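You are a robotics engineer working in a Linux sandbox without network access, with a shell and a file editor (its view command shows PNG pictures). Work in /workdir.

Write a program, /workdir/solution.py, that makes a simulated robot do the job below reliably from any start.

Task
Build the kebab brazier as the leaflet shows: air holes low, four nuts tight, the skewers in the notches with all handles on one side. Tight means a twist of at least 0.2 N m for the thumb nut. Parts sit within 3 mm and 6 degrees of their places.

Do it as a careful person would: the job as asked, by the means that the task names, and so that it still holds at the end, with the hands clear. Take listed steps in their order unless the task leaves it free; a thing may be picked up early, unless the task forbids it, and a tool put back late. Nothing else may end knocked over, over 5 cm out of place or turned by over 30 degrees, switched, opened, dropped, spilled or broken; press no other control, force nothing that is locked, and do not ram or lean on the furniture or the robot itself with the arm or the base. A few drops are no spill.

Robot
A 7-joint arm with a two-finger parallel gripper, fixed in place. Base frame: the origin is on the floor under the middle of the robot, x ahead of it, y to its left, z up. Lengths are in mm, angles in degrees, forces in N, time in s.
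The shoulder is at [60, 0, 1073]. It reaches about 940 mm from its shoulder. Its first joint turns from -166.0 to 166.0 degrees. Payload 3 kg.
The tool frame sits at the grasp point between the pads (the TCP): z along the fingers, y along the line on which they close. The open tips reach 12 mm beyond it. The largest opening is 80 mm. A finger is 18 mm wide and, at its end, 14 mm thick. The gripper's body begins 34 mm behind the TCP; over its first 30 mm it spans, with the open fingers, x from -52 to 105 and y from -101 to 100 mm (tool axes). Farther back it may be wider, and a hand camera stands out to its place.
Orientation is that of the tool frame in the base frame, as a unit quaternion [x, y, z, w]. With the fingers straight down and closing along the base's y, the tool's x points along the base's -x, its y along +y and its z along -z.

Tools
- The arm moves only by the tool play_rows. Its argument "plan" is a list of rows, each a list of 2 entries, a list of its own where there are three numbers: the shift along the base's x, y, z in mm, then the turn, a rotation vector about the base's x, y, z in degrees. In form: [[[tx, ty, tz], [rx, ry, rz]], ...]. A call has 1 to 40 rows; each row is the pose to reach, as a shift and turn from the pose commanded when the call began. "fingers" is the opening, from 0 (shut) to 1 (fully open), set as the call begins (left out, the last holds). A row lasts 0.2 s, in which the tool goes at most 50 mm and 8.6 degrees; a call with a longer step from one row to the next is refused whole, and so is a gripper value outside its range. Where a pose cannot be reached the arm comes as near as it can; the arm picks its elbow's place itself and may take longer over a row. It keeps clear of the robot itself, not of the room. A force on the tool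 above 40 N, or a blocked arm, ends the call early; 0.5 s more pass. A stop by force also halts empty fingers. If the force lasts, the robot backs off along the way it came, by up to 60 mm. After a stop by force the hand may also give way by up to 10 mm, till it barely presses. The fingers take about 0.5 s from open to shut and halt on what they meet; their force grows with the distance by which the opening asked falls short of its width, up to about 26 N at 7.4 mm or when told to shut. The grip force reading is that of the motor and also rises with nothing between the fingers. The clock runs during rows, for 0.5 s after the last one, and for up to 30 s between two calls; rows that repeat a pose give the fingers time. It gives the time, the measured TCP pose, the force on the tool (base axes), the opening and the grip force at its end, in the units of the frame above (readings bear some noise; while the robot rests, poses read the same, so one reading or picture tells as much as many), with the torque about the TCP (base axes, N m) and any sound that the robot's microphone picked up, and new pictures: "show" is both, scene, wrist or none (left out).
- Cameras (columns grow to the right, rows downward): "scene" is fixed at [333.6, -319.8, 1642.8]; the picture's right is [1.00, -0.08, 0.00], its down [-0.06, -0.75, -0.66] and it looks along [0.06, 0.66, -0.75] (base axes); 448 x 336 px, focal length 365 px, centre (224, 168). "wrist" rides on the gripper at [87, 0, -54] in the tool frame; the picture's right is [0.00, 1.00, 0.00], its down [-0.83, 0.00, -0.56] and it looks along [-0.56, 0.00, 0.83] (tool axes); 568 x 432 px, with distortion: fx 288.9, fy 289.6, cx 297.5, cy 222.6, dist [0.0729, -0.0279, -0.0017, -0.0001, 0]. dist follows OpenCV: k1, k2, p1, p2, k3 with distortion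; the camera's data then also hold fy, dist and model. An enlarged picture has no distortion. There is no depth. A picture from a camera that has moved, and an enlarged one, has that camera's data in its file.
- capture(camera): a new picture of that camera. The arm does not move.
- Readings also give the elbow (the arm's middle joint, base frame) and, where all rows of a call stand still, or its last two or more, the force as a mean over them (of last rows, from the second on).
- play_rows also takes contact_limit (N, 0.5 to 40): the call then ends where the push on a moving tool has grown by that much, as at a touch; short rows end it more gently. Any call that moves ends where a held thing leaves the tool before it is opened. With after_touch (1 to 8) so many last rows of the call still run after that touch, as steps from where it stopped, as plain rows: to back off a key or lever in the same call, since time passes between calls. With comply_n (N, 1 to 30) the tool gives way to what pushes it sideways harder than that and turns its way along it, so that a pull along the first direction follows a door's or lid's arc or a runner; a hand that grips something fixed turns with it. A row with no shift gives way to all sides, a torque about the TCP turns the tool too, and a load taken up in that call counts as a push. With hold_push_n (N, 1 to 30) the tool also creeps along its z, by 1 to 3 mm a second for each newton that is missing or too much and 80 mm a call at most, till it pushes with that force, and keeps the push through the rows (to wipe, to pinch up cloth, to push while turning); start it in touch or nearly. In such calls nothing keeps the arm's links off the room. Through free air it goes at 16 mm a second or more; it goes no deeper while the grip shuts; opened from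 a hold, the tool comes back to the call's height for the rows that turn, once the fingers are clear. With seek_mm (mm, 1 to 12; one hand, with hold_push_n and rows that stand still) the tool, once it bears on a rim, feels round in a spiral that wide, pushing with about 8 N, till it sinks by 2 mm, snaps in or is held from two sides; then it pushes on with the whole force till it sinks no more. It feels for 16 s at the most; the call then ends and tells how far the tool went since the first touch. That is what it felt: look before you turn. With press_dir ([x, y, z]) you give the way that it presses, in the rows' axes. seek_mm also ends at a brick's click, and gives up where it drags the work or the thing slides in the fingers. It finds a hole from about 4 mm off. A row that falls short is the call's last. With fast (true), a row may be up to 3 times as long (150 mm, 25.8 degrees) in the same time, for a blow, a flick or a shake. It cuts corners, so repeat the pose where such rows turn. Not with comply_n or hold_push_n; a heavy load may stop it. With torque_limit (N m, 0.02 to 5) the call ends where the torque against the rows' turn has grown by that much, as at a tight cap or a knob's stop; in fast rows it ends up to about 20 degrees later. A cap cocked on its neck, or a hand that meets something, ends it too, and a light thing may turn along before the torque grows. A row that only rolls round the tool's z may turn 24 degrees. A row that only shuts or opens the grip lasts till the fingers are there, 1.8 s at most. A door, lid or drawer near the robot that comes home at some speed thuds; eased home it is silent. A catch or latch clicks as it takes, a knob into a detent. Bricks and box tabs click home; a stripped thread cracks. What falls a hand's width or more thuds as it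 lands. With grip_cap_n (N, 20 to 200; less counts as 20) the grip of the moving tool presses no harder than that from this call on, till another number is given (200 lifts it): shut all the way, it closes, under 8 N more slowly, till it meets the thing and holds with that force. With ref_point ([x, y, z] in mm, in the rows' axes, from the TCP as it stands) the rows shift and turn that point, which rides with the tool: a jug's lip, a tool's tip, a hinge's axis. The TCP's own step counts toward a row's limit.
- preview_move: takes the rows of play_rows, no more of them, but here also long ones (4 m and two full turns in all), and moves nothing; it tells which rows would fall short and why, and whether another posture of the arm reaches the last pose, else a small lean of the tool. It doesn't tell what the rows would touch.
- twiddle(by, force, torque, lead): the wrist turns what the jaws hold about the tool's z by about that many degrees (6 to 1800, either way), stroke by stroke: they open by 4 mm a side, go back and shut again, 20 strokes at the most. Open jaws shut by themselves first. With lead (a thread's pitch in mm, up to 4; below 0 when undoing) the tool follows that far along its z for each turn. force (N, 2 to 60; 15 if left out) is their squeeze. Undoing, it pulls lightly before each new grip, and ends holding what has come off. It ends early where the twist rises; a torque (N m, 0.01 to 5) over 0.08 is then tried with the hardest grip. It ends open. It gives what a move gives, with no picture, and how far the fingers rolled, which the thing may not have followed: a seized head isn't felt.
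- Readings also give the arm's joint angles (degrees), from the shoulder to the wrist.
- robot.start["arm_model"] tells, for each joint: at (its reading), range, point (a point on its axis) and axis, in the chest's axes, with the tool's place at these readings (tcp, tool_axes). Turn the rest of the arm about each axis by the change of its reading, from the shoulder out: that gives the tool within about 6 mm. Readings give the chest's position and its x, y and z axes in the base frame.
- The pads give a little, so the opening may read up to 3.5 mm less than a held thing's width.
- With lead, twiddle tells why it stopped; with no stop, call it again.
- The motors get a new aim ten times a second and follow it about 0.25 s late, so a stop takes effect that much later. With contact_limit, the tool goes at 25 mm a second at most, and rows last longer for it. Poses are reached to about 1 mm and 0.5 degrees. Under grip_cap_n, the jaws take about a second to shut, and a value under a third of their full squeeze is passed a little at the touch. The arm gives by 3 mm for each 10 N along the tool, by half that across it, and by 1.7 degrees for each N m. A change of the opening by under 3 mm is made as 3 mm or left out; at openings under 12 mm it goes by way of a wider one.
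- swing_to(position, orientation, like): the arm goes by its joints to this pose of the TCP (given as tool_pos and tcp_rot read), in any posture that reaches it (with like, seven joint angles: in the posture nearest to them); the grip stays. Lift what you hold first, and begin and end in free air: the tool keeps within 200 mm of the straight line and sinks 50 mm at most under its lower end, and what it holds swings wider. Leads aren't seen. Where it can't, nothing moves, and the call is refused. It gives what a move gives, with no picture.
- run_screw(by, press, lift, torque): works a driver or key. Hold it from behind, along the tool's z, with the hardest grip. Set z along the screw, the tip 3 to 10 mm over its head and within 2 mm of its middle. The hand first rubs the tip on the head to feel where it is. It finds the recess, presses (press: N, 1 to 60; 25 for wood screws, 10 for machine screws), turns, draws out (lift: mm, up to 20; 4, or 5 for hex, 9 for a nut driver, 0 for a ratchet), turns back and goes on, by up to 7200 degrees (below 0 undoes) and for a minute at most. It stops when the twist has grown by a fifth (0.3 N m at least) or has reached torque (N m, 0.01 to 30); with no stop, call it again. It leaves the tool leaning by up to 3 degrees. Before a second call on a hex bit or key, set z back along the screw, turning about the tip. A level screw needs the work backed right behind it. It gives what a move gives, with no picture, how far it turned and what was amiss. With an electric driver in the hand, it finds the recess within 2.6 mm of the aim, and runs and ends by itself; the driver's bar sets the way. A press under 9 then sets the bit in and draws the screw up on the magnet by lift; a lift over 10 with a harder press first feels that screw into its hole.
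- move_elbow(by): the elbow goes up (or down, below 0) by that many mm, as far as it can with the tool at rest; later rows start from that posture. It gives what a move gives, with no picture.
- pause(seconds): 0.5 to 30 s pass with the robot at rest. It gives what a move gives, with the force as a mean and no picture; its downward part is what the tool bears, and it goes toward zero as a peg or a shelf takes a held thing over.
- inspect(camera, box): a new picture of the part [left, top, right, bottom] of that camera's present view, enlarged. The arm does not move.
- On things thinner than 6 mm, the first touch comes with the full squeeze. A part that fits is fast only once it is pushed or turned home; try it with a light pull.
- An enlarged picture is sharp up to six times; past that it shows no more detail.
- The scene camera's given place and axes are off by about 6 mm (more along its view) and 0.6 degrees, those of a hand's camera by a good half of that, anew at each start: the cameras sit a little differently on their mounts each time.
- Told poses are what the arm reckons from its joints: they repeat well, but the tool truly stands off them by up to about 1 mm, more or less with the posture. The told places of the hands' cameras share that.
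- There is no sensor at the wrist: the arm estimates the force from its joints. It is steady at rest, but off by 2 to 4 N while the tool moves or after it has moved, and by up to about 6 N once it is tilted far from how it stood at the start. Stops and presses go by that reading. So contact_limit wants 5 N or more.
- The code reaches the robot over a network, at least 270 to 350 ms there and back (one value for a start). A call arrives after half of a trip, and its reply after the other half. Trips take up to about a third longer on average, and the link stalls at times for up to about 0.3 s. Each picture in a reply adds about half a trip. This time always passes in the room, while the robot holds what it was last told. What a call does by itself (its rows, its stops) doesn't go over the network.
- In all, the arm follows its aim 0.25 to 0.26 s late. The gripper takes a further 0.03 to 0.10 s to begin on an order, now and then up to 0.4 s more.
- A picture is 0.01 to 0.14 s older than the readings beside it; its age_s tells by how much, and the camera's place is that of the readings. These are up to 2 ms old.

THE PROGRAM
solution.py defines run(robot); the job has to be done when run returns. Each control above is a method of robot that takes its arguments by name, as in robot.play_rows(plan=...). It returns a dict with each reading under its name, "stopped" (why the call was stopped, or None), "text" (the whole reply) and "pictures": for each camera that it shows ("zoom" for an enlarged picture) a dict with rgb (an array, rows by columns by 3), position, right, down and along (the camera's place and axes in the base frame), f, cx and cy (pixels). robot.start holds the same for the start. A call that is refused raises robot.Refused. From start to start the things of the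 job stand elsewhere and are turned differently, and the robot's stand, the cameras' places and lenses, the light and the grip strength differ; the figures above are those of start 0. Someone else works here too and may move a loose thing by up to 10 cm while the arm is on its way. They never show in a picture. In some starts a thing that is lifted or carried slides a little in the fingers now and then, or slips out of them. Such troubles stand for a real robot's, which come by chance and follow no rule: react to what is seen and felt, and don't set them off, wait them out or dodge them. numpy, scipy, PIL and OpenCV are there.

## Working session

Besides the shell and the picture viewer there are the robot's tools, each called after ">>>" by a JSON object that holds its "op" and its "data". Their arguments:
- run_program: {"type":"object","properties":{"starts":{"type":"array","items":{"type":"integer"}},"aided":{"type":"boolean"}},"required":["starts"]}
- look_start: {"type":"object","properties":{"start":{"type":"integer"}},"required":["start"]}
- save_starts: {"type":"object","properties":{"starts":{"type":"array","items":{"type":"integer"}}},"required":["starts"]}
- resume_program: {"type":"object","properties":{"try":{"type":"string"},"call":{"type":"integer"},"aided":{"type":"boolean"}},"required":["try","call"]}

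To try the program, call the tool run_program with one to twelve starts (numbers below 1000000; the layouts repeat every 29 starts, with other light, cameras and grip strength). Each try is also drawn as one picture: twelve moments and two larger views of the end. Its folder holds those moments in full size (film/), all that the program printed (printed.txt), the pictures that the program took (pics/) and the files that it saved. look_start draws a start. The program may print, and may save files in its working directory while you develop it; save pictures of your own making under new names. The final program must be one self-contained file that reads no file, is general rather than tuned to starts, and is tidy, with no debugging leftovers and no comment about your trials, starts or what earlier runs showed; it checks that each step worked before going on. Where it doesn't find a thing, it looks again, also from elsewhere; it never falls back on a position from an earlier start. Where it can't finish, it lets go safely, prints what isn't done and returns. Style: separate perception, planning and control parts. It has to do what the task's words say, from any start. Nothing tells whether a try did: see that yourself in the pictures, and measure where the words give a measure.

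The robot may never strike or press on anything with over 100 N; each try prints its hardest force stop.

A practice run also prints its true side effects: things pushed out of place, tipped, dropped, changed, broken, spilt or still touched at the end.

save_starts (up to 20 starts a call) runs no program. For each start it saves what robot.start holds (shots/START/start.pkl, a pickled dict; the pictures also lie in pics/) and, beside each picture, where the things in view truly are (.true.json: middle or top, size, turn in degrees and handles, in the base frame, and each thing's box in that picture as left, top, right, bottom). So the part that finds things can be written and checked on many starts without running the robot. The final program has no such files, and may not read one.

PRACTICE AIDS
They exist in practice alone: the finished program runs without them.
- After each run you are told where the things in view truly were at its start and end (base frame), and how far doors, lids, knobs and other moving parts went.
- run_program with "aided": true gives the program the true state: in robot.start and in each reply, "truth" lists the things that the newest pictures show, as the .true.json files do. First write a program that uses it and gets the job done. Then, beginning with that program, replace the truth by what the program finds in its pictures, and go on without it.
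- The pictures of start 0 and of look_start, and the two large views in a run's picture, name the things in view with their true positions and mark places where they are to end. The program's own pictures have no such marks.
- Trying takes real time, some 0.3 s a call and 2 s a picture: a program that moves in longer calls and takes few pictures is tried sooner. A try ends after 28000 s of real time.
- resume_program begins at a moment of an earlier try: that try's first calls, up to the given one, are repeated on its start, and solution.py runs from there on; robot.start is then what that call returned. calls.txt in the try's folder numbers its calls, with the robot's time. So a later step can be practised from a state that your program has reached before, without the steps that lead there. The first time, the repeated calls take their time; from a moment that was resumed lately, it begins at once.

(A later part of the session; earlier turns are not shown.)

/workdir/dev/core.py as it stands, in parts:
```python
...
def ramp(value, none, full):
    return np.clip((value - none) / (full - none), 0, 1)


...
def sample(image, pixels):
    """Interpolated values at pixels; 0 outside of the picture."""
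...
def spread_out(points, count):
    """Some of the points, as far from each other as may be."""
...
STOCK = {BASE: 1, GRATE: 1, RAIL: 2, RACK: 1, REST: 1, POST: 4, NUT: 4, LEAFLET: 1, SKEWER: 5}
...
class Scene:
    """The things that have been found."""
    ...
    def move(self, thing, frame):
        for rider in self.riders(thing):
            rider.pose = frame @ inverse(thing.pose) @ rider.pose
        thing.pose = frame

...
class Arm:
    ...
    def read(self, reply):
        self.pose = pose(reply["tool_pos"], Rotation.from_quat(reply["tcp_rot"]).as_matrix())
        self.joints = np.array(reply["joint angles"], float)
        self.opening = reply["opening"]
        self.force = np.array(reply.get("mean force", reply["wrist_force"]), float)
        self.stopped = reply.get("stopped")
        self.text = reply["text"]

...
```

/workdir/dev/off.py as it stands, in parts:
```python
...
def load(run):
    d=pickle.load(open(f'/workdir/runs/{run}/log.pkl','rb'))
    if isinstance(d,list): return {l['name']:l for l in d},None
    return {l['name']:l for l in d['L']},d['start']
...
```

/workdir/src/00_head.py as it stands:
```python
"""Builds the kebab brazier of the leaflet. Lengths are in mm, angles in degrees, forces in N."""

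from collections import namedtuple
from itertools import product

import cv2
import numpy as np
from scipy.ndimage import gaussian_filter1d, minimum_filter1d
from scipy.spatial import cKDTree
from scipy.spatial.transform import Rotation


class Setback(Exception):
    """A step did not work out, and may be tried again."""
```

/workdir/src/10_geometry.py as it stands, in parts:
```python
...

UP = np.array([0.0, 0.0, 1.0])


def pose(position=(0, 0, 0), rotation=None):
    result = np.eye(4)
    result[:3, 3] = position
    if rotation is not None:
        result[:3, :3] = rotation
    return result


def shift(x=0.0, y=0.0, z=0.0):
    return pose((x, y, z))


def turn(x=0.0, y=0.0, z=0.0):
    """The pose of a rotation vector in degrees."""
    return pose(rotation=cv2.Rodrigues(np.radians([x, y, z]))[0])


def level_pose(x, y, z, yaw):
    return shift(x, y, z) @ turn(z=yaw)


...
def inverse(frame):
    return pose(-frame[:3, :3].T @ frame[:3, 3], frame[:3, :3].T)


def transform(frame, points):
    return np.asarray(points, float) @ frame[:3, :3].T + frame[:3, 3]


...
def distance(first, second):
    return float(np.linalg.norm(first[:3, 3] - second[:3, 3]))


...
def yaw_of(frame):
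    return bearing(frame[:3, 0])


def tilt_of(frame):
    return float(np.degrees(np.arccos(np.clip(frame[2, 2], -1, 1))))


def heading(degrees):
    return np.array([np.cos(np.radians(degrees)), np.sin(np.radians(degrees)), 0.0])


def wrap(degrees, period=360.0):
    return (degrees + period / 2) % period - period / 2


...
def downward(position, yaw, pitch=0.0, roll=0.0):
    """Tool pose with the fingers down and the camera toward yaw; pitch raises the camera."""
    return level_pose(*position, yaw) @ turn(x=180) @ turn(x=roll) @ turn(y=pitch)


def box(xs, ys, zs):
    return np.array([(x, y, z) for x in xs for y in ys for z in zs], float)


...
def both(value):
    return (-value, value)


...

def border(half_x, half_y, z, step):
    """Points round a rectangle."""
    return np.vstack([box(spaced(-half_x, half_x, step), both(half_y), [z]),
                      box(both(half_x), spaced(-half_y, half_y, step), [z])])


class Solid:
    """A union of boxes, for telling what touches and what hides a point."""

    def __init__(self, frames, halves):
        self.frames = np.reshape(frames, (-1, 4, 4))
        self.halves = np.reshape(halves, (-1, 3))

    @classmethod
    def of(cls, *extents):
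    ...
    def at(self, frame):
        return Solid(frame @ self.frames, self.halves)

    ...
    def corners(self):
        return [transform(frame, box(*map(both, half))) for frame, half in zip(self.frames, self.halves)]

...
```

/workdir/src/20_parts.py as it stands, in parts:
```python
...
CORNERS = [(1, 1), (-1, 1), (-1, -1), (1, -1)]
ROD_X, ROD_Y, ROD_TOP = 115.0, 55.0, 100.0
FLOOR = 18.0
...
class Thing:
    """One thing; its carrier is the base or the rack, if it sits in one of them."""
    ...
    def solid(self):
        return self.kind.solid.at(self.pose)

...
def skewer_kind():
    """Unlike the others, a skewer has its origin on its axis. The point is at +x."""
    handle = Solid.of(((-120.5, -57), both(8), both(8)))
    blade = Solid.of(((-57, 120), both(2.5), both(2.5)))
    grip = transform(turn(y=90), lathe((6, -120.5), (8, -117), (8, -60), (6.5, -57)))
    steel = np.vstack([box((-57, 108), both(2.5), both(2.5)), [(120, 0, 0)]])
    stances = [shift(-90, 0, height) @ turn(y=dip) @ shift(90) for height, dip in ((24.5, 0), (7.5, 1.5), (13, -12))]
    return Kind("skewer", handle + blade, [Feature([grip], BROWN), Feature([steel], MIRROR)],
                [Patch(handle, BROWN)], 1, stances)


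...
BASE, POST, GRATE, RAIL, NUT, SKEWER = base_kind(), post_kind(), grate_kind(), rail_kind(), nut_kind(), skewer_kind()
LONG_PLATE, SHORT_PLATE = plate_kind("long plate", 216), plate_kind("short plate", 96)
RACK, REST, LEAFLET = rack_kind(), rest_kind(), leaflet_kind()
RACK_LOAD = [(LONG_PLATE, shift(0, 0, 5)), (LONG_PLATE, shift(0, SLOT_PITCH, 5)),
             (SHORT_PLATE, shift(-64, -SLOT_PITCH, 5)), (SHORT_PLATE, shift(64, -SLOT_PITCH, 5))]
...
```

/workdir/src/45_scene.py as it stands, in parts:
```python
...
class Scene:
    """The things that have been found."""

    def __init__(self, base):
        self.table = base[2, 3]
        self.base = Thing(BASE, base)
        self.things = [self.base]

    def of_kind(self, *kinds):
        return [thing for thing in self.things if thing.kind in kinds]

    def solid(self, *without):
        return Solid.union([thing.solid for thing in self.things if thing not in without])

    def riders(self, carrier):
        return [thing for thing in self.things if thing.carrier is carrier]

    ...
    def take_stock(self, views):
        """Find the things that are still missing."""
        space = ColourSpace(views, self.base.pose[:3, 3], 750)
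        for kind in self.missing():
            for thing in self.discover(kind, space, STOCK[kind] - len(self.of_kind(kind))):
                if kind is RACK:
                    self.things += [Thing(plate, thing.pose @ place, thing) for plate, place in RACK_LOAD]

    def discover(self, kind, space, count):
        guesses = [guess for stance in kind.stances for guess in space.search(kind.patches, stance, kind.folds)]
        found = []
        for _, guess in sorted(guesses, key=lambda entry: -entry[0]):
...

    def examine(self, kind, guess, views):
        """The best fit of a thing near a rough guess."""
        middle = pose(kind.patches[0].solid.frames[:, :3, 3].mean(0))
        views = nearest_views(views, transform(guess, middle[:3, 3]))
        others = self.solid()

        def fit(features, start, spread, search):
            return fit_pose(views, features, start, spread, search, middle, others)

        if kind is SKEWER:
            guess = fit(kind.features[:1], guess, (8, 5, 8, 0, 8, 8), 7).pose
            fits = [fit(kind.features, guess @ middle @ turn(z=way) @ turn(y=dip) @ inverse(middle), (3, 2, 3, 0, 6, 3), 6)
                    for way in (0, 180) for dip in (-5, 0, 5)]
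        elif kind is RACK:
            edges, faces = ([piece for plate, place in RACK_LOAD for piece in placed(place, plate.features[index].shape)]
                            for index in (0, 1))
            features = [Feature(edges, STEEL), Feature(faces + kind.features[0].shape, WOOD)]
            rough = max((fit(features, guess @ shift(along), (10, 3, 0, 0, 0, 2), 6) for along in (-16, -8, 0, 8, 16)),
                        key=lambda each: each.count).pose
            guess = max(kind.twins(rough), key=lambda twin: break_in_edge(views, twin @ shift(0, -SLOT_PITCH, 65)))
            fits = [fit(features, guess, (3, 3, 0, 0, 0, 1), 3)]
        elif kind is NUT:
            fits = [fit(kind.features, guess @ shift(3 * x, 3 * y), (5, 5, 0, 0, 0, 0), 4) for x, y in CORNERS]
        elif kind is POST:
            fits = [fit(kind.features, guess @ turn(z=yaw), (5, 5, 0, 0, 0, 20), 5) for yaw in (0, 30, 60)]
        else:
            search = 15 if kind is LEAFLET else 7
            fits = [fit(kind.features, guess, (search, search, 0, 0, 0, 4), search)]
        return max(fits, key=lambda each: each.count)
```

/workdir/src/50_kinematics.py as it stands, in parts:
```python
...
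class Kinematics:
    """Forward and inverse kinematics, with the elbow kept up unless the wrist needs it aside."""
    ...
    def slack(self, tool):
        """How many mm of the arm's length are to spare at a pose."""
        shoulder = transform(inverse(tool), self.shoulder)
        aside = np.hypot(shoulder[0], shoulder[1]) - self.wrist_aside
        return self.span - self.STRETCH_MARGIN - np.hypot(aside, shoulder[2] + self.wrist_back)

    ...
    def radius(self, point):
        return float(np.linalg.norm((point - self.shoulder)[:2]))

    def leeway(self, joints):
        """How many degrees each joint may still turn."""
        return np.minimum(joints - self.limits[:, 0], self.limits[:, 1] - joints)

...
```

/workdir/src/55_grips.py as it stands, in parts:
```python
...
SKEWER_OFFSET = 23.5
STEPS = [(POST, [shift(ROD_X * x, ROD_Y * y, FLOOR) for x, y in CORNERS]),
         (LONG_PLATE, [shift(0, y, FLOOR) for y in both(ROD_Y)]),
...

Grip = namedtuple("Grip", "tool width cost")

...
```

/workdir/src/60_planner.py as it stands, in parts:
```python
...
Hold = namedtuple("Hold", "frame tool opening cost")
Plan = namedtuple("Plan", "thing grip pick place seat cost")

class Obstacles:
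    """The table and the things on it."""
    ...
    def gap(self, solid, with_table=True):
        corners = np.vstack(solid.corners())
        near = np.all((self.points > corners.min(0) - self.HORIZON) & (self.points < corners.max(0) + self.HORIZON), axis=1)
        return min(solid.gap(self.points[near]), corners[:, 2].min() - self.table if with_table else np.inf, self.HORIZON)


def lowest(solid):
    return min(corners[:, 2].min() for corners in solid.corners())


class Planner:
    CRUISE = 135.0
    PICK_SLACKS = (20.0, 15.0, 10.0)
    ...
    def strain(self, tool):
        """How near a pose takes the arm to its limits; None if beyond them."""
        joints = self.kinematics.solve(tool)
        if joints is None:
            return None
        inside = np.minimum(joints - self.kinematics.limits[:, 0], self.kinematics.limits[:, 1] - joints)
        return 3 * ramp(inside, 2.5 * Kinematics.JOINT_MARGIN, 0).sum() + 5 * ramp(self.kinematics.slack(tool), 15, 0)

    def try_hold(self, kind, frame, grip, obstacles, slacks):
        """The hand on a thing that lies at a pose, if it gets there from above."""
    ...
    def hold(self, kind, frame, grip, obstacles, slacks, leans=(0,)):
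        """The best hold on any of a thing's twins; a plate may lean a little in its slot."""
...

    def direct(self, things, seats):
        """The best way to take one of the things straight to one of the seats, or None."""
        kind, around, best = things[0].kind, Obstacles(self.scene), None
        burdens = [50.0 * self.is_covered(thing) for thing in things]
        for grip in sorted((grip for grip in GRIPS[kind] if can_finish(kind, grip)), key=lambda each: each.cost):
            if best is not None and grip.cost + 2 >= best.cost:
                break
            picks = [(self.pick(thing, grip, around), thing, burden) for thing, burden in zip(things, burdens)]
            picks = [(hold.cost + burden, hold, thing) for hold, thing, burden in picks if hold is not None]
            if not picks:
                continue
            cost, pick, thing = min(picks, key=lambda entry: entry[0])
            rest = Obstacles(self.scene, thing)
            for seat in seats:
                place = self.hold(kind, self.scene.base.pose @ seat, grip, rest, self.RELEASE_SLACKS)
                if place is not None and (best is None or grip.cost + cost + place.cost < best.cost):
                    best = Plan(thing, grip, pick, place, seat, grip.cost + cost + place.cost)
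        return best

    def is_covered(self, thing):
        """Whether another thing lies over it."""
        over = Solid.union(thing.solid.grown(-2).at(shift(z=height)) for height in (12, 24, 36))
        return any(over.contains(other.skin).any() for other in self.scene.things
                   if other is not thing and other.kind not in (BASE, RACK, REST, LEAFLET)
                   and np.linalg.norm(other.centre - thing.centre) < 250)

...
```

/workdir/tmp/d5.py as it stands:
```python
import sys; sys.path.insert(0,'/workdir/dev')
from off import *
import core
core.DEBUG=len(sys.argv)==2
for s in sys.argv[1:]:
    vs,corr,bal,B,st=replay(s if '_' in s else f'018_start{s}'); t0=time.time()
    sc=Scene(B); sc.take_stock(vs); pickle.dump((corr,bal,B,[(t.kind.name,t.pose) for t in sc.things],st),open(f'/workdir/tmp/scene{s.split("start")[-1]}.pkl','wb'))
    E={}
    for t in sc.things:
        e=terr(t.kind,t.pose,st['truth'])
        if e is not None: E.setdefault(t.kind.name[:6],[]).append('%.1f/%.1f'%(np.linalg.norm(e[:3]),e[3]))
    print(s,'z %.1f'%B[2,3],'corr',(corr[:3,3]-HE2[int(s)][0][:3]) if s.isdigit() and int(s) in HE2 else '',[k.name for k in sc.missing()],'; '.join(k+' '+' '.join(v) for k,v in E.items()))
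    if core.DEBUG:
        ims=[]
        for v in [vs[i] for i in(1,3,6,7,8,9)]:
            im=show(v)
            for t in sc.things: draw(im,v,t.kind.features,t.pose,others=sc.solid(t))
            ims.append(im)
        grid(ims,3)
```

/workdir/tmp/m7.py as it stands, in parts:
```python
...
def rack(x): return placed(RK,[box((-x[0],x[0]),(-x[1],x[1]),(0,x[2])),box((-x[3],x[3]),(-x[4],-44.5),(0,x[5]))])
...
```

```bash
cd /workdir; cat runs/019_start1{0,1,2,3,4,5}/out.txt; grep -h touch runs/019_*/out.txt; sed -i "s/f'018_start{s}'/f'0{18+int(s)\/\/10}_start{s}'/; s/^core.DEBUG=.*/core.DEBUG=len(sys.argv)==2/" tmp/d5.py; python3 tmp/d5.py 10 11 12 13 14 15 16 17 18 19
```

```text
r 653 yaw 19 pitch 30 [ -59.7   36.2   60.   120.   -50.8   19.  -168. ] [  6.1  28.9  -0.  117.5  59.2   8.6 108.1]
    [ -59.9   36.3   60.2  119.9  -50.2   19.4 -168.6] 0.5 0.4
    [ -47.1   42.    43.6  117.   -61.5   10.4 -159.8] 0.6 0.3 None
    [ -59.8   36.2   60.1  120.   -49.8   19.3 -168.9] 0.6 0.4 None
r 715 yaw 39 pitch 30 [  0.2  27.6  -0.  103.4  38.8  31.2 108.9] [  1.4  36.9  -0.  101.8  48.5  25.1  98.9]
    [ -0.8  27.6   1.2 103.5  37.8  31.  109.5] 0.5 0.1
    [ -3.   36.8   4.9 102.3  43.7  23.5 101.6] 0.2 0.1 None
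    [ -0.3  27.7   0.5 103.2  38.2  31.2 109.3] 0.5 0.1 None
r 695 yaw 39 pitch 0 [ -42.    49.6   60.    87.3  -44.8   69.5 -195.7] [ -42.5   60.    60.    88.4  -55.7   65.2 -191.1]
    [ -41.2   48.6   58.5   87.4  -43.4   68.7 -196.2] 0.3 0.2
    [ -38.4   54.6   52.6   89.1  -47.9   60.9 -194. ] 0.7 0.2 None
    [ -41.4   48.7   58.7   87.5  -43.6   68.8 -196.2] 0.3 0.2 None
r 637 yaw 27 pitch 15 [ -55.9   32.5   60.   115.7  -33.7   37.7 -186.8] [ -29.4   30.9   30.   117.8  -17.5   22.9 -197.9]
    [ -55.6   32.4   59.8  115.5  -33.7   37.8 -186.7] 0.7 0.3
    [ -47.    39.9   48.3  115.4  -43.1   29.5 -181.2] 0.5 0.3 None
    [ -55.7   32.2   59.8  115.7  -33.6   37.7 -186.8] 0.4 0.3 None
touch 770.3 [0.3 0.1 0.4] table 740.67138102224
r 754 yaw 41 pitch 15 [ 44.5  55.4 -60.   80.   63.4  66.8 108.3] [ -37.4   66.3   60.    81.8  -54.6   52.3 -198.4]
    [ 43.7  54.4 -58.3  80.   61.7  65.9 108.9] 0.4 0.1
    [ 41.7  60.8 -53.3  80.6  67.   59.4 105.3] 0.5 0.2 None
    [ 43.8  54.4 -58.4  80.   61.8  66.  108.8] 0.3 0.2 None
r 761 yaw 61 pitch 30 [ 1.7 39.1 -0.  82.4 35.8 51.  93.5] [ 2.3 46.8 -0.  82.3 40.  44.7 87.7]
    [ 1.6 39.   0.1 82.5 36.  50.9 93.2] 0.7 0.3
    [ 1.  46.7  1.8 82.6 38.8 44.  88.1] 0.5 0.3 None
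    [ 1.7 39.   0.  82.4 36.  51.  93.3] 0.6 0.2 None
r 767 yaw 43 pitch 15 [ 42.2  57.7 -60.   75.3  64.4  68.9 107.8] [ 42.6  66.9 -60.   76.   73.9  65.1 103.7]
    [ 41.3  56.6 -58.   75.4  62.7  67.8 108.3] 0.5 0.2
    [ 39.1  62.  -52.1  76.5  66.2  60.4 105.2] 0.3 0.2 None
    [ 40.8  55.8 -56.8  75.5  61.5  67.2 108.6] 0.5 0.2 None
r 794 yaw 39 pitch 15 None [ -30.3   71.7   60.    67.7  -54.8   57.1 -200.3]
touch 770.6 [ 0.6 -0.8 -1. ] table 740.4803006248784
r 695 yaw 63 pitch 0 [ 30.4  35.6 -30.   89.2  19.5  60.5 105.6] [ 31.   43.6 -30.   91.   25.8  52.4 102.1]
    [ 30.2  35.3 -29.5  89.5  19.   60.2 105.9] 0.2 0.1
    [ 28.2  42.4 -26.4  91.4  22.4  51.4 104. ] 0.6 0.2 None
    [ 29.7  35.1 -28.9  89.5  18.6  60.1 106.2] 0.4 0.2 None
r 748 yaw 35 pitch 30 [ 29.4  36.7 -30.   93.9  57.2  40.4 105.8] [  6.   41.4  -0.   94.7  43.4  25.  107.7]
    [ 28.   36.1 -28.1  94.2  56.1  39.6 106.1] 0.2 0.1
    [ 23.9  44.3 -22.2  92.5  63.4  33.8  98.5] 0.5 0.1 None
    [ 27.   35.8 -26.8  94.3  55.1  39.2 106.5] 0.3 0.1 None
r 714 yaw 72 pitch 0 [  6.4  35.5  -0.   83.8   0.   60.8 108.3] [  6.4  42.3  -0.   86.1   0.   51.6 108.3]
    [  7.1  35.7  -0.9  83.5   0.6  61.  108.1] 0.8 0.2
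    [  7.4  42.4  -1.2  85.9   1.1  51.8 107.8] 0.4 0.2 None
    [  7.8  35.4  -1.8  83.8   1.2  60.9 107.8] 0.6 0.2 None
r 648 yaw 48 pitch 0 [ 56.3  40.4 -60.  100.7  39.2  62.6 108.7] [ -43.9   52.9   60.   101.3  -53.4   59.4 -197.4]
    [ 57.8  42.2 -62.4 100.6  41.6  63.7 107.4] 0.2 0.1
    [ 53.9  49.1 -55.5 101.9  48.5  56.2 104. ] 0.4 0.1 None
    [ 57.4  41.7 -61.7 100.6  40.9  63.4 107.8] 0.3 0.1 None
touch 770.6 [ 0.6 -1.9  1.5] table 741.1488048039622
r 630 yaw 63 pitch 0 [ 33.7  23.6 -30.  107.1  14.5  53.1 107.6] [ 34.4  33.1 -30.  108.6  23.   44.3 102.3]
    [ 32.1  23.4 -28.2 107.   13.6  53.  108.2] 0.6 0.1
    [ 29.5  31.8 -24.7 108.8  18.6  43.5 105. ] 0.2 0.1 None
    [ 31.8  23.1 -27.9 107.1  13.3  53.  108.4] 0.6 0.1 None
r 724 yaw 27 pitch 15 [ -41.9   49.9   60.    93.   -45.5   50.5 -184.3] [ -20.9   43.9   30.    95.8  -22.    33.4 -197. ]
    [ -40.8   48.8   58.4   92.8  -43.5   50.  -185.3] 0.8 0.2
    [ -37.    55.1   51.4   93.2  -48.7   42.3 -183.1] 0.5 0.2 None
    [ -41.2   48.9   58.7   93.1  -43.9   49.8 -185.1] 0.4 0.2 None
r 779 yaw 34 pitch 15 [ -33.2   59.9   60.    74.2  -47.3   59.2 -194.9] [ -33.5   69.3   60.    74.5  -56.8   54.4 -192.1]
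    [ -32.6   58.9   58.6   74.4  -45.7   58.5 -195.3] 0.4 0.2
    [ -30.6   65.    53.3   75.2  -48.9   50.8 -194.5] 0.3 0.2 None
    [ -32.1   58.2   57.3   74.6  -44.3   57.9 -195.8] 0.3 0.2 None
r 708 yaw 26 pitch 15 [ -21.1   31.8   30.    99.8  -12.8   39.2 -199.8] [ -21.8   41.4   30.   100.2  -22.1   31.2 -194.8]
    [ -22.1   32.1   31.2   99.7  -13.7   39.5 -199.5] 0.4 0.2
    [ -19.4   40.5   27.4  100.4  -18.6   30.7 -197.2] 0.1 0.2 None
    [ -23.1   32.5   32.3   99.7  -14.8   39.6 -198.9] 0.5 0.2 None
touch 770.5 [ 0.  -0.7  0.7] table 740.3762921465056
r 686 yaw 70 pitch 30 [-47.7  27.7   0.   99.7  38.4  51.1  80.6] [-47.   36.1  -0.   99.7  43.5  44.3  73.8]
    [-46.7  27.7  -1.1  99.7  39.2  51.2  80. ] 1.7 0.3
    [-47.2  36.2   0.3  99.7  43.6  44.2  73.4] 0.2 0.3 None
    [-45.9  27.7  -2.1  99.6  39.7  51.5  79.7] 0.5 0.3 None
r 634 yaw 63 pitch 30 [-47.   18.6   0.  114.2  42.4  43.5  81.5] [-46.   28.1  -0.  113.6  50.2  36.8  72.3]
    [-44.8  18.8  -2.6 113.7  43.3  44.5  80.9] 0.9 0.4
    [-45.7  28.3  -0.5 113.3  50.4  37.4  72.2] 0.5 0.4 None
    [-43.7  18.7  -3.7 114.   43.8  44.3  80.7] 0.5 0.1 None
r 656 yaw 28 pitch 15 [ -98.2   36.8   60.   110.8  -37.    40.7 -186.3] [ -72.8   33.7   30.   113.1  -18.3   25.3 -198.6]
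    [ -97.1   35.8   58.5  110.9  -35.1   40.  -187.4] 0.7 0.1
    [ -90.5   43.5   49.1  110.8  -44.2   32.2 -182.3] 0.9 0.1 None
    [ -97.5   36.    59.   111.   -35.6   40.1 -187. ] 0.7 0.1 None
r 726 yaw 33 pitch 0 [ -81.1   55.5   60.    76.8  -47.9   74.3 -191.2] [ -64.6   49.3   30.    80.9  -26.9   56.9 -199.7]
    [ -80.    53.9   57.4   76.9  -45.4   73.  -192.3] 0.7 0.3
    [ -78.2   59.4   52.2   79.2  -48.7   64.9 -190.6] 0.5 0.2 None
    [ -79.8   53.6   57.    77.   -45.    72.8 -192.4] 0.4 0.3 None
touch 770.7 [ 0.8 -0.2  1.9] table 740.4610932549642
r 727 yaw 60 pitch 15 [  3.9  34.4   0.   87.7  16.9  52.2 107.4] [  4.3  41.9  -0.   88.9  19.4  43.7 104.2]
    [  4.4  34.5  -0.7  87.4  17.5  52.7 106.9] 0.8 0.3
    [  4.3  41.9   0.   88.9  19.5  43.8 104.4] 0.4 0.3 None
    [  5.   34.4  -1.4  87.6  17.9  52.4 107.1] 0.5 0.3 None
r 693 yaw 51 pitch 15 [ 30.1  31.  -30.   98.5  35.8  50.  105.5] [ 30.8  40.3 -30.   98.6  45.9  44.1  98.2]
    [ 29.1  30.6 -28.8  98.7  35.1  49.6 105.9] 0.2 0.2
    [ 26.   38.6 -24.1  99.2  41.1  41.8 100.6] 0.4 0.2 None
    [ 28.4  30.4 -28.   98.8  34.6  49.4 106.2] 0.9 0.1 None
r 731 yaw 20 pitch 15 [ -19.7   35.7   30.    93.8  -17.2   41.3 -190.9] [ -20.3   44.9   30.    94.2  -25.9   33.7 -186.2]
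    [ -19.9   35.7   30.2   94.   -17.6   41.1 -190.4] 0.4 0.3
    [ -17.5   43.7   26.6   94.6  -22.1   32.6 -188.1] 0.8 0.3 None
    [ -20.7   35.9   31.1   94.   -18.4   41.2 -189.9] 0.3 0.3 None
r 785 yaw 59 pitch 0 [ 31.   67.9 -60.   47.8  53.7  84.8 105.3] [ 22.   63.5 -30.   54.2  28.7  68.5 110.6]
    [ 30.3  67.5 -58.5  47.4  52.4  84.6 105.6] 0.3 0.2
    [ 31.3  72.2 -54.6  52.1  53.4  75.9 104. ] 0.8 0.3 None
    [ 29.6  66.3 -55.5  47.8  49.5  83.7 106.1] 0.4 0.2 None
touch 770.0 [ 0.6 -1.   1.4] table 740.1578503163835
touch 770.3 [0.3 0.1 0.4] table 740.67138102224
touch 770.6 [ 0.6 -0.8 -1. ] table 740.4803006248784
touch 770.6 [ 0.6 -1.9  1.5] table 741.1488048039622
touch 770.5 [ 0.  -0.7  0.7] table 740.3762921465056
touch 770.7 [ 0.8 -0.2  1.9] table 740.4610932549642
touch 770.0 [ 0.6 -1.   1.4] table 740.1578503163835
touch 770.3 [0.2 0.9 0.3] table 740.9439281061167
touch 770.6 [ 0.6 -0.6  0.6] table 741.2440512469777
touch 770.3 [-0.6 -0.8  4.2] table 740.8960171357346
touch 770.3 [-0.3  0.9  0.8] table 741.2952652100219
10 z 740.7 corr [-0.19 -0.99 -0.51] [] grate 2.4/-0.1; rail 2.3/-0.1 2.1/0.3; long p 2.6/-0.2 2.8/-0.2; short  2.2/-0.2 2.3/-0.2; post 1.2/0.4 1.3/-0.7 1.6/-0.1 1.3/-0.1; skewer 4.8/0.3 1.6/-0.0 1.6/-0.3 2.1/0.2 2.0/0.2
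11 z 740.5 corr  [] grate 2.1/-0.0; rail 0.7/-0.5 0.6/-0.3; long p 0.7/0.4 1.1/0.4; short  1.5/0.4 0.8/0.4; post 1.0/-1.0 0.8/1.0 1.2/-0.4 0.7/0.3; skewer 7.6/1.1 0.6/0.1 0.7/-0.1 0.7/-0.1 1.6/0.3
12 z 741.1 corr  [] grate 1.0/-0.5; rail 1.4/-0.5 1.2/-0.0; long p 1.8/-0.3 1.6/-0.3; short  1.7/-0.3 2.1/-0.3; post 1.3/0.1 1.4/-0.7 1.4/0.8 1.4/-0.9; skewer 2.0/0.5 3.2/-0.0 1.1/-0.2 1.5/-0.2 1.8/-0.1
13 z 740.4 corr  [] grate 0.5/0.3; rail 0.7/-0.4 1.1/-0.7; long p 1.5/-0.2 1.0/-0.2; short  1.7/-0.2 1.7/-0.2; post 0.5/-1.4 0.6/-0.0 1.0/0.3 1.2/-0.6; skewer 3.6/-0.2 4.2/0.5 1.5/0.3 1.1/0.3 1.7/0.2
14 z 740.5 corr [-0.06 -0.76 -0.13] [] grate 1.5/0.4; rail 0.8/0.1 1.1/-0.1; long p 0.9/0.3 1.1/0.3; short  0.7/0.3 1.0/0.3; post 0.5/-1.3 0.9/0.5 0.5/-1.3 0.8/1.6; skewer 2.9/2.4 1.5/0.2 1.6/0.3 0.5/-0.4 1.7/0.1
15 z 740.2 corr [-0.48 -0.52 -0.44] [] grate 0.8/-0.5; rail 0.6/-0.5 0.6/-0.0; long p 1.5/-0.3 1.5/-0.3; short  1.0/-0.3 1.7/-0.3; post 0.8/0.4 0.4/0.1 0.6/0.8 0.4/0.3; skewer 3.6/1.6 1.0/0.5 1.3/0.5 1.9/0.5 1.4/0.4
16 z 740.9 corr  [] grate 2.4/-0.4; rail 1.2/-0.1 1.3/-0.0; long p 1.7/0.3 1.4/0.3; short  1.4/0.3 1.2/0.3; post 1.3/-1.1 1.0/-0.1 1.2/-0.9 1.1/1.0; skewer 1.0/-0.2 2.0/-0.2 1.3/-0.2 6.0/-0.6 1.7/-0.3
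17 z 741.2 corr  [] grate 2.3/0.3; rail 2.0/0.4 2.0/-0.4; long p 1.6/-0.2 1.4/-0.2; short  1.6/-0.2 1.8/-0.2; post 1.8/-0.7 2.0/0.0 2.1/-0.5 1.7/-0.1; skewer 2.0/-0.3 1.2/-0.2 1.5/-0.2 3.0/-0.2 1.9/-0.2
18 z 740.9 corr  [] grate 0.9/0.3; rail 1.0/-0.3 1.0/-0.2; long p 2.0/-0.4 1.6/-0.4; short  2.0/-0.4 2.1/-0.4; post 1.0/0.5 1.1/-0.2 1.1/-1.0 1.4/-0.3; skewer 1.3/0.0 1.0/0.0 2.4/-0.3 1.1/0.0 0.7/-0.0
19 z 741.3 corr  [] grate 1.7/0.5; rail 1.5/0.2 1.6/-0.1; long p 1.4/0.1 1.8/0.1; short  1.4/0.1 1.6/0.1; post 1.3/-0.4 1.4/0.4 1.3/0.4 1.8/-0.4; skewer 3.7/-1.1 1.4/0.0 1.3/0.1 0.8/0.4 1.1/0.1
```

```bash
cd /workdir && python3 - <<'EOF'
p='src/20_parts.py'; s=open(p).read()
s=s.replace("((24.5, 0), (7.5, 1.5), (13, -12))","((9, 1.9), (24.5, 0), (13, -12))")
open(p,'w').write(s)
p='src/45_scene.py'; s=open(p).read()
old=s[s.index("            guess = fit(kind.features[:1], guess, (8, 5, 8, 0, 8, 8), 7).pose"):s.index("        elif kind is RACK:")]
new='''            guess = fit(kind.features[:1], guess, (8, 5, 8, 0, 8, 8), 7).pose
            ways = [guess @ middle @ turn(z=way) @ inverse(middle) for way in (0, 180)]
            resting = [fit(kind.features, self.laid(way @ middle, stance @ middle) @ inverse(middle), (4, 3, 0, 0, 0, 3), 6)
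                       for way in ways for stance in kind.stances[:2]]
            free = [fit(kind.features, way @ middle @ turn(y=dip) @ inverse(middle), (3, 2, 3, 0, 6, 3), 6)
                    for way in ways for dip in (-5, 0, 5)]
            fits = resting + [each._replace(count=0.9 * each.count) for each in free
                              if lowest(kind.solid.at(each.pose)) > self.table - 5]
'''
s=s.replace(old,new)
s=s.replace('''    def examine(self''','''    def laid(self, frame, stance):
        """A stance on the table, at a pose's place and heading."""
        return level_pose(*frame[:2, 3], self.table, yaw_of(frame)) @ shift(*-stance[:2, 3]) @ stance

    def examine(self''')
s=s.replace('''        self.things = [self.base]

''','''        self.things = [self.base]
        self.ground = np.zeros((0, 2), np.float32)

    def supposing(self, gone=(), added=()):
        """The scene as it would be after a change."""
        scene = copy(self)
        scene.things = [thing for thing in self.things if thing not in gone] + list(added)
        return scene

''')
s=s.replace('''for plate, place in RACK_LOAD]

    def discover''','''for plate, place in RACK_LOAD]
        feet = np.vstack([thing.skin for thing in self.things])
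        self.ground = cv2.convexHull(np.float32(np.vstack([self.ground, feet[feet[:, 2] < self.table + 12, :2]])))[:, 0]

    def discover''')
s=s.replace('"""The things that have been found."""','"""The things that have been found, and the ground: the part of the table that they span."""')
open(p,'w').write(s)
p='src/10_geometry.py'; s=open(p).read()
a=s.index("def border("); b=s.index("class Solid:")
s=s[:a]+s[b:]
s=s.rstrip('\n')+'''


def lowest(solid):
    return min(corners[:, 2].min() for corners in solid.corners())
'''
s=s.replace('''        return [transform(frame, box(*map(both, half))) for frame, half in zip(self.frames, self.halves)]''','''        return (CUBE * self.halves[:, None]) @ self.frames[:, :3, :3].swapaxes(1, 2) + self.frames[:, None, :3, 3]''')
s=s.replace('''    return min(corners[:, 2].min() for corners in solid.corners())''','''    return solid.corners()[..., 2].min()''')
s=s.replace('''UP = np.array([0.0, 0.0, 1.0])
''','''UP = np.array([0.0, 0.0, 1.0])
CUBE = np.array(list(product((-1.0, 1.0), repeat=3)))
''')
s=s.replace("        return (CUBE * self.halves[:, None]) @ self.frames[:, :3, :3].swapaxes(1, 2) + self.frames[:, None, :3, 3]","        return list((CUBE * self.halves[:, None]) @ self.frames[:, :3, :3].swapaxes(1, 2) + self.frames[:, None, :3, 3])")
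s=s.replace("    return solid.corners()[..., 2].min()","    return np.vstack(solid.corners())[:, 2].min()")
open(p,'w').write(s)
p='src/00_head.py'; s=open(p).read()
s=s.replace("from collections import namedtuple\n","from collections import namedtuple\nfrom copy import copy\n")
open(p,'w').write(s)

p='src/55_grips.py'; s=open(p).read()
a=s.index("Grip = namedtuple"); 
s=s[:a].replace("STEPS = [(POST, [shift(ROD_X * x, ROD_Y * y, FLOOR) for x, y in CORNERS]),","SEATS = {POST: [shift(ROD_X * x, ROD_Y * y, FLOOR) for x, y in CORNERS],")
import re
s=re.sub(r"         \((\w+), (\[.*\])\)([,\]])",lambda m:"         %s: %s%s"%(m.group(1),m.group(2),"," if m.group(3)=="," else "}"),s)
s=s.rstrip('\n')+'''
STEPS = list(SEATS)

Grip = namedtuple("Grip", "tool width cost")
PITCHES = (0, 6, -6, 13, -13, 21, -21, 32, 45)


def grips(width, spots, pitches=PITCHES, rolls=(0,), yaws=(0,)):
    """Grips in a thing's own frame: at each spot (x, height of the fingertips, cost) with each lean of the tool."""
    found = []
    for (x, tips, cost), pitch, roll, yaw in product(spots, pitches, rolls, yaws):
        tool = downward((x, 0, 0), yaw, pitch, roll)
        rise = tips - transform(tool, box(both(9), [0], [12]))[:, 2].min()
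        found.append(Grip(shift(z=rise) @ tool, width, cost + abs(pitch) / 5 + abs(roll) / 2))
    return sorted(found, key=lambda grip: grip.cost)


GRIPS = {POST: grips(22, [(0, 42, 0), (0, 45, 4)]),
         LONG_PLATE: grips(3, [(27, 42, 0), (0, 42, 2), (-27, 42, 4)], PITCHES[:7]),
         SHORT_PLATE: grips(3, [(0, 44, 0)], PITCHES[:7]),
         GRATE: grips(8, [(0, 35, 0)]),
         RAIL: grips(6, [(0, 8, 0)]),
         NUT: grips(26, [(0, 14, 0)]),
         SKEWER: grips(16, [(-70, -7, 0), (-90, -7, 5), (-108, -7, 10)], PITCHES, (0, 10, -10, 20, -20), (0, 180))
         + grips(5, [(5, -6, 10), (-35, -5, 13), (45, -6, 13), (5, -4.5, 14), (45, -3.2, 20)], PITCHES, (0,), (0, 180))}
TOW_GRIP = grips(3, [(0, 22, 0)], [0])[0]


def can_finish(kind, grip):
    """A nut can only be screwed down by a tool that stands on its axis."""
    return kind is not NUT or grip.tool[2, 2] < -0.9999
'''
open(p,'w').write(s)

p='src/60_planner.py'; s=open(p).read()
s=s.replace('''def lowest(solid):
    return min(corners[:, 2].min() for corners in solid.corners())


''','')
s=s.replace('''        inside = np.minimum(joints - self.kinematics.limits[:, 0], self.kinematics.limits[:, 1] - joints)
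        return 3 * ramp(inside, 2.5 * Kinematics.JOINT_MARGIN, 0).sum() + 5 * ramp(self.kinematics.slack(tool), 15, 0)''','''        return (3 * ramp(self.kinematics.leeway(joints), 3 * Kinematics.JOINT_MARGIN, 0).sum() + abs(joints[2]) / 15
                + 5 * ramp(self.kinematics.slack(tool), 15, 0))''')
a=s.index("    def direct(self"); b=s.index("    def is_covered(")
s=s[:a]+'''    def direct(self, thing):
        """The best way to take a thing straight to a free seat, or None."""
        around, rest, best = Obstacles(self.scene), Obstacles(self.scene, thing), None
        for grip in sorted(GRIPS[thing.kind], key=lambda each: each.cost):
            if best is not None and grip.cost + 2 >= best.cost:
                break
            pick = self.pick(thing, grip, around) if can_finish(thing.kind, grip) else None
            for seat in self.free_seats(thing.kind) if pick else ():
                place = self.hold(thing.kind, seat, grip, rest, self.RELEASE_SLACKS)
                if place is not None and (best is None or grip.cost + pick.cost + place.cost < best.cost):
                    best = Plan(thing, grip, pick, place, self.scene.base, grip.cost + pick.cost + place.cost)
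        return best

    def free_seats(self, kind):
        seated = [thing.pose for thing in self.scene.of_kind(kind) if thing.carrier is self.scene.base]
        seats = [self.scene.base.pose @ seat for seat in SEATS[kind]]
        return [seat for seat in seats if all(distance(seat, taken) > 15 for taken in seated)]

    def next_plan(self, kind):
        """What to put in next: an easy thing, and one near the base before the work is in its way."""
        plans = [plan for plan in map(self.direct, self.scene.loose(kind)) if plan is not None]
        return min(plans, default=None, key=lambda plan: plan.cost + 50 * self.is_covered(plan.thing)
                   + distance(plan.thing.pose, self.scene.base.pose) / 25)

    def supposing(self, gone=(), added=()):
        return Planner(self.kinematics, self.scene.supposing(gone, added))

    def after(self, plan):
        return self.supposing([plan.thing], [Thing(plan.thing.kind, plan.place.frame, plan.carrier)])

    def at_step(self, kind):
        """A planner for the time when the steps before one are done."""
        earlier = STEPS[:STEPS.index(kind)]
        return self.supposing(self.scene.loose(*earlier), [Thing(each, seat, self.scene.base) for each in earlier
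                                                           for seat in self.free_seats(each)])

    def stranded(self, kind):
        """The things of a step that cannot be taken straight to their seats when it comes."""
        planner = self.at_step(kind)
        while (plan := planner.next_plan(kind)) is not None:
            planner = planner.after(plan)
        return planner.scene.loose(kind)

    def berths(self, thing, stance, count=14):
        """Some free places on the table, the roomiest first."""
        cell, ground = 4.0, self.scene.ground
        origin = ground.min(0) - 10 * cell
        inside = np.zeros(((ground.max(0) - origin) / cell + 10).astype(int)[::-1], np.uint8)
        cv2.fillConvexPoly(inside, np.int32((ground - origin) / cell), 1)
        free = np.ones_like(inside)
        taken = np.int32((Obstacles(self.scene, thing).points[:, :2] - origin) / cell)
        taken = taken[np.all((taken >= 0) & (taken < inside.shape[::-1]), axis=1)]
        free[taken[:, 1], taken[:, 0]] = 0
        room = cv2.distanceTransform(free, cv2.DIST_L2, 3) * cell * inside
        spots = np.argwhere(room[::3, ::3] > 15)[:, ::-1] * 3 * cell + origin
        spots = np.c_[spots, np.full(len(spots), self.scene.table)]
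        away = np.linalg.norm((spots - self.scene.base.centre)[:, :2], axis=1)
        radii = np.linalg.norm((spots - self.kinematics.shoulder)[:, :2], axis=1)
        appeal = 40 * ramp(away, 120, 240) - np.maximum(np.abs(radii - 590) - 110, 0)
        stance = shift(*-transform(stance, thing.kind.middle)[:2]) @ stance
        footprint = spread_out(transform(stance, thing.kind.skin), 30)
        yaws = np.arange(0, 360 / min(thing.kind.folds, 4) if tilt_of(stance) < 1 else 360, 22.5)
        rooms = np.array([sample(room, (spots[:, None] + transform(turn(z=yaw), footprint) - np.r_[origin, 0])[..., :2]
                                 / cell).min(1) for yaw in yaws])
        merit = np.where(rooms > 14, np.minimum(rooms, 60) + appeal, -np.inf)
        for _ in range(count):
            way, spot = np.unravel_index(merit.argmax(), merit.shape)
            if np.isinf(merit[way, spot]):
                return
            yield level_pose(*spots[spot], yaws[way]) @ stance
            merit[np.ix_(np.abs(wrap(yaws - yaws[way])) < 50, np.linalg.norm(spots - spots[spot], axis=1) < 50)] = -np.inf

    def aside(self, thing):
        """A way to set a thing down where it can be taken from when its step comes, or None."""
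        around, rest, best = Obstacles(self.scene), Obstacles(self.scene, thing), None
        picks = [(grip, self.pick(thing, grip, around)) for grip in GRIPS[thing.kind]]
        picks = sorted(((grip, pick) for grip, pick in picks if pick), key=lambda entry: entry[0].cost + entry[1].cost)
        for berth in self.berths(thing, thing.kind.stances[0]) if picks else ():
            for grip, pick in picks[:12]:
                place = self.hold(thing.kind, berth, grip, rest, self.RELEASE_SLACKS)
                if place is not None:
                    parked = Thing(thing.kind, place.frame)
                    onward = self.supposing([thing], [parked]).at_step(thing.kind).direct(parked)
                    cost = grip.cost + pick.cost + place.cost + (np.inf if onward is None else onward.cost)
                    if cost < (np.inf if best is None else best.cost):
                        best = Plan(thing, grip, pick, place, None, cost)
                    break
            if best is not None and best.cost < picks[0][0].cost + picks[0][1].cost + 6:
                break
        return best

    def tow(self, rack, limit):
        """A way to draw the rack nearer by one of its plates, so that all of them are in reach; or None."""
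        plates = self.scene.riders(rack)
        inward = -rack.pose[:3, 1] * np.sign(rack.pose[:3, 1] @ (rack.centre - self.kinematics.shoulder))
        around, rest, best = Obstacles(self.scene), Obstacles(self.scene, rack, *plates), None
        for length in np.arange(10, limit + 1, 5):
            step = pose(inward * length)
            if rest.gap(rack.solid.at(step), with_table=False) < 3:
                break
            moved = Thing(RACK, step @ rack.pose)
            riders = [Thing(plate.kind, step @ plate.pose, moved) for plate in plates]
            planner = self.supposing([rack, *plates], [moved, *riders])
            onward = [planner.direct(rider) for rider in riders if rider.kind is LONG_PLATE]
            for plate in plates if all(onward) else ():
                pick = self.hold(plate.kind, plate.pose, TOW_GRIP, around, self.PICK_SLACKS)
                place = pick and self.try_hold(plate.kind, step @ pick.frame, TOW_GRIP, rest, self.RELEASE_SLACKS)
                if place:
                    cost = (pick.cost + place.cost + max((plan.cost for plan in onward), default=0) + length / 10
                            + abs((plate.centre - rack.centre) @ rack.pose[:3, 0]))
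                    if best is None or cost < best.cost:
                        best = Plan(plate, TOW_GRIP, pick, place, rack, cost)
        return best

'''+s[b:]
s=s.replace('"thing grip pick place seat cost"','"thing grip pick place carrier cost"')
open(p,'w').write(s)
p='src/45_scene.py'; s=open(p).read()
s=s.replace('''    def riders(self''','''    def loose(self, *kinds):
        return [thing for thing in self.of_kind(*kinds) if thing.carrier is not self.base]

    def riders(self''')
open(p,'w').write(s)
EOF
sed -n 1,20p src/55_grips.py; python3 dev/build.py && (python3 tmp/d5.py 0 1 2 3 4 5 6 7 8 9 > tmp/o1 & python3 tmp/d5.py 10 11 12 13 14 15 16 17 18 19 > tmp/o2; wait; cat tmp/o1 tmp/o2 | sed 's/corr.*\(\[.*\]\) grate.*skewer/\1/')
```

```text
# ----------------------------------------------------------------------------
# Planning: the leaflet's steps, and the ways to take each thing
# ----------------------------------------------------------------------------

POST_TOP = FLOOR + WALL
SKEWER_OFFSET = 23.5
SEATS = {POST: [shift(ROD_X * x, ROD_Y * y, FLOOR) for x, y in CORNERS],
         LONG_PLATE: [shift(0, y, FLOOR) for y in both(ROD_Y)],
         SHORT_PLATE: [level_pose(x, 0, FLOOR, 90) for x in both(ROD_X)],
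         GRATE: [shift(0, 0, FLOOR)],
         RAIL: [shift(0, y, POST_TOP) for y in both(ROD_Y)],
         NUT: [shift(ROD_X * x, ROD_Y * y, POST_TOP + 6) for x, y in CORNERS],
         SKEWER: [level_pose(NOTCH_PITCH * notch, -SKEWER_OFFSET, POST_TOP + 9, 90) for notch in range(-2, 3)]}
STEPS = list(SEATS)

Grip = namedtuple("Grip", "tool width cost")
PITCHES = (0, 6, -6, 13, -13, 21, -21, 32, 45)


def grips(width, spots, pitches=PITCHES, rolls=(0,), yaws=(0,)):
built 1435 lines
0 z 740.3 [] 2.8/0.6 3.0/0.7 2.7/0.5 2.8/-0.5 2.9/0.1
1 z 741.3 [] 2.6/0.2 2.8/0.4 1.7/-0.1 3.0/0.2 2.8/0.3
2 z 741.1 [] 1.3/0.8 3.4/0.1 2.6/0.0 2.9/0.5 2.4/0.1
3 z 741.0 [] 2.3/-0.1 1.6/-0.1 2.3/-0.3 2.1/-0.1 2.4/-0.0
4 z 740.9 [] 2.1/-0.4 2.0/-0.4 1.7/-0.4 1.3/0.1 2.2/0.2
5 z 740.3 [] 2.0/0.3 2.0/-0.0 0.8/-0.2 1.8/-0.2 1.6/-0.2
6 z 741.4 [] 2.3/0.2 2.5/0.2 2.1/0.4 2.3/0.3 2.6/0.4
7 z 741.0 [] 2.1/-0.1 1.7/0.4 2.0/0.6 1.7/-0.4 0.8/0.3
8 z 741.2 [] 2.1/-0.4 1.9/-0.4 2.1/-0.3 1.7/0.1 1.9/0.3
9 z 740.7 [] 1.4/-0.2 1.2/-0.0 1.5/0.0 1.2/-0.2 3.3/-0.4
10 z 740.7 [] 1.7/-0.0 2.0/0.3 1.9/0.2 1.9/-0.3 2.0/0.2
11 z 740.5 [] 1.1/0.1 1.1/-0.0 1.1/-0.1 1.8/0.7 2.1/0.2
12 z 741.1 [] 1.9/0.4 2.0/-0.2 2.1/-0.2 2.1/-0.1 2.6/-0.1
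13 z 740.4 [] 1.5/0.3 1.3/0.3 1.7/0.2 1.4/-0.3 0.9/0.2
14 z 740.5 [] 2.1/1.8 1.6/0.2 1.6/0.3 0.5/-0.4 1.7/0.1
15 z 740.2 [] 1.1/0.5 3.6/1.2 1.6/0.4 2.1/0.6 1.4/0.4
16 z 740.9 [] 1.9/-0.2 2.5/-0.2 2.0/-0.2 1.7/-0.3 3.3/1.0
17 z 741.2 [] 2.4/-0.4 2.1/-0.3 2.3/-0.3 2.3/-0.2 1.8/-0.2
18 z 740.9 [] 1.6/0.1 1.7/0.1 1.6/-0.0 1.4/-0.1 1.5/-0.1
19 z 741.3 [] 1.9/-0.7 2.1/-0.1 2.5/0.1 2.4/0.4 2.4/0.1
```

```bash
cd /workdir && cat > tmp/p1.py <<'EOF'
import sys; sys.path.insert(0,'/workdir/dev')
from off import *
KINDS={k.name:k for k in list(STOCK)+[LONG_PLATE,SHORT_PLATE]}
def mkscene(s):
    c,b,B,T,st=pickle.load(open(f'/workdir/tmp/scene{s}.pkl','rb'))
    sc=Scene(B); rack=None
    for n,p in T[1:]:
        sc.things.append(Thing(KINDS[n],p,rack if 'plate' in n else None))
        if n=='rack': rack=sc.things[-1]
    feet=np.vstack([t.skin for t in sc.things]); sc.ground=cv2.convexHull(np.float32(feet[feet[:,2]<sc.table+12,:2]))[:,0]
    return sc,st
def gd(g): 
    r=Rotation.from_matrix(g.tool[:3,:3]).as_euler('ZXY',degrees=True)
    return '(x%d y%d r%d p%d)'%(g.tool[0,3],abs(round(r[0]))//90*90,round(wrap(r[1],180)),round(np.degrees(np.arcsin(g.tool[2,0]))))
def simulate(sc,k):
    pl=Planner(k,sc); out=[]; bad=[]
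    for i,kind in enumerate(STEPS):
        o=[]
        for later in STEPS[i+1:]:
            if later in (LONG_PLATE,SHORT_PLATE): continue
            for t in pl.stranded(later):
                if pl.at_step(STEPS[i+1]).aside(t) is None and (p:=pl.aside(t)):
                    pl=pl.after(p); o.append('EARLY %s %.0f%s'%(later.name,p.cost,gd(p.grip)))
        if kind is LONG_PLATE and pl.stranded(kind):
            rack=pl.scene.of_kind(RACK)[0]; p=pl.tow(rack,45)
            if p: pl.scene.move(rack,p.place.frame@inverse(p.pick.frame)@rack.pose); o.append('TOW %.0f'%distance(p.pick.frame,p.place.frame))
        while pl.scene.loose(kind):
            p=pl.next_plan(kind); tag=''
            if p is None:
                p=next(filter(None,map(pl.aside,pl.scene.loose(kind))),None); tag='PARK '
            if p is None:
                o.append('NONE %s'%[transform(inverse(sc.base.pose),t.pose[:3,3]).round().tolist()+[int(k.radius(t.centre))] for t in pl.scene.loose(kind)]); bad+=pl.scene.loose(kind)
                pl=pl.supposing(pl.scene.loose(kind),[Thing(kind,x,sc.base) for x in pl.free_seats(kind)]); break
            pl=pl.after(p)
            if tag or p.cost>9: o.append(tag+'%.0f'%p.cost+gd(p.grip))
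        if o: out.append(kind.name[:5]+': '+', '.join(o))
    return out,bad
if __name__=='__main__':
  for s in sys.argv[1:]:
    sc,st=mkscene(s); t0=time.time(); out,bad=simulate(sc,Kinematics(st))
    print(s,'%.0fs'%(time.time()-t0),' | '.join(out),flush=True)
EOF
export OMP_NUM_THREADS=1 OPENBLAS_NUM_THREADS=1; (python3 tmp/p1.py 0 1 2 3 4 5 6 7 8 9 > tmp/o1 2>&1 & python3 tmp/p1.py 10 11 12 13 14 15 16 17 18 19 > tmp/o2 2>&1; wait; cat tmp/o1 tmp/o2)
```

```text
Still running in the background as job /tmp/bash_jobs.1000/24365ce32271 (pid 4092).
```

```bash
cd /workdir; cat tmp/o1 tmp/o2; ps aux | grep p1.py | head -3
```

```text
0 29s 
1 31s skewe: 12(x-90 y0 r0 p-6)
2 39s nut: PARK 14(x0 y180 r0 p21) | skewe: 10(x-70 y180 r0 p-6)
3 24s long : 12(x27 y180 r0 p-6) | skewe: 10(x-70 y180 r0 p-6)
4 95s nut: PARK 3(x0 y180 r0 p13), PARK 4(x0 y180 r0 p-13) | skewe: 23(x-108 y0 r0 p-21)
5 44s nut: PARK 7(x0 y180 r0 p32) | skewe: 20(x5 y180 r0 p-6)
6 100s short: EARLY skewer 40(x45 y0 r0 p-13) | nut: PARK 3(x0 y180 r0 p-13) | skewe: 22(x5 y180 r0 p-13)
7 19s skewe: 16(x45 y180 r0 p0), 13(x5 y180 r0 p-6)
8 25s post: 11(x0 y180 r0 p-6) | grate: EARLY nut 10(x0 y180 r0 p-6) | nut: PARK 4(x0 y180 r0 p-13)
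9 32s nut: PARK 3(x0 y180 r0 p13) | skewe: 15(x-108 y0 r0 p-6), 30(x45 y180 r0 p-21)
10 146s skewe: 16(x45 y180 r0 p-13), 9(x-70 y180 r0 p0), PARK 35(x-108 y180 r0 p32)
11 54s long : TOW 20 | nut: PARK 5(x0 y180 r0 p-21) | skewe: 11(x-70 y180 r0 p-21), 15(x45 y180 r0 p0)
12 156s post: NONE [[-84.0, 141.0, 0.0, 840]] | long : 10(x27 y180 r0 p-6) | rail: EARLY skewer 38(x45 y180 r0 p13) | skewe: 21(x45 y0 r0 p-13), 20(x5 y0 r0 p6)
13 55s long : 16(x-27 y180 r0 p21) | skewe: 19(x-108 y0 r0 p-21), 19(x5 y180 r0 p0)
14 32s nut: PARK 4(x0 y180 r0 p-6)
15 57s long : 9(x0 y180 r0 p0), NONE [[-295.0, 109.0, 5.0, 855]] | skewe: 14(x-90 y0 r0 p-13), 11(x-90 y0 r0 p-13)
16 38s skewe: 15(x-108 y0 r0 p-6)
17 32s nut: PARK 6(x0 y180 r0 p32)
18 93s post: EARLY skewer 19(x-70 y0 r0 p21), NONE [[-258.0, 142.0, 0.0, 873]] | long : 16(x-27 y180 r0 p21) | nut: PARK 3(x0 y180 r0 p-13) | skewe: 23(x45 y0 r0 p0)
19 39s rail: EARLY nut 8(x0 y180 r0 p13) | skewe: 11(x5 y180 r0 p-6)
agent     4225  0.0  0.0   4320  2612 ?        S    02:59   0:00 grep p1.py
```

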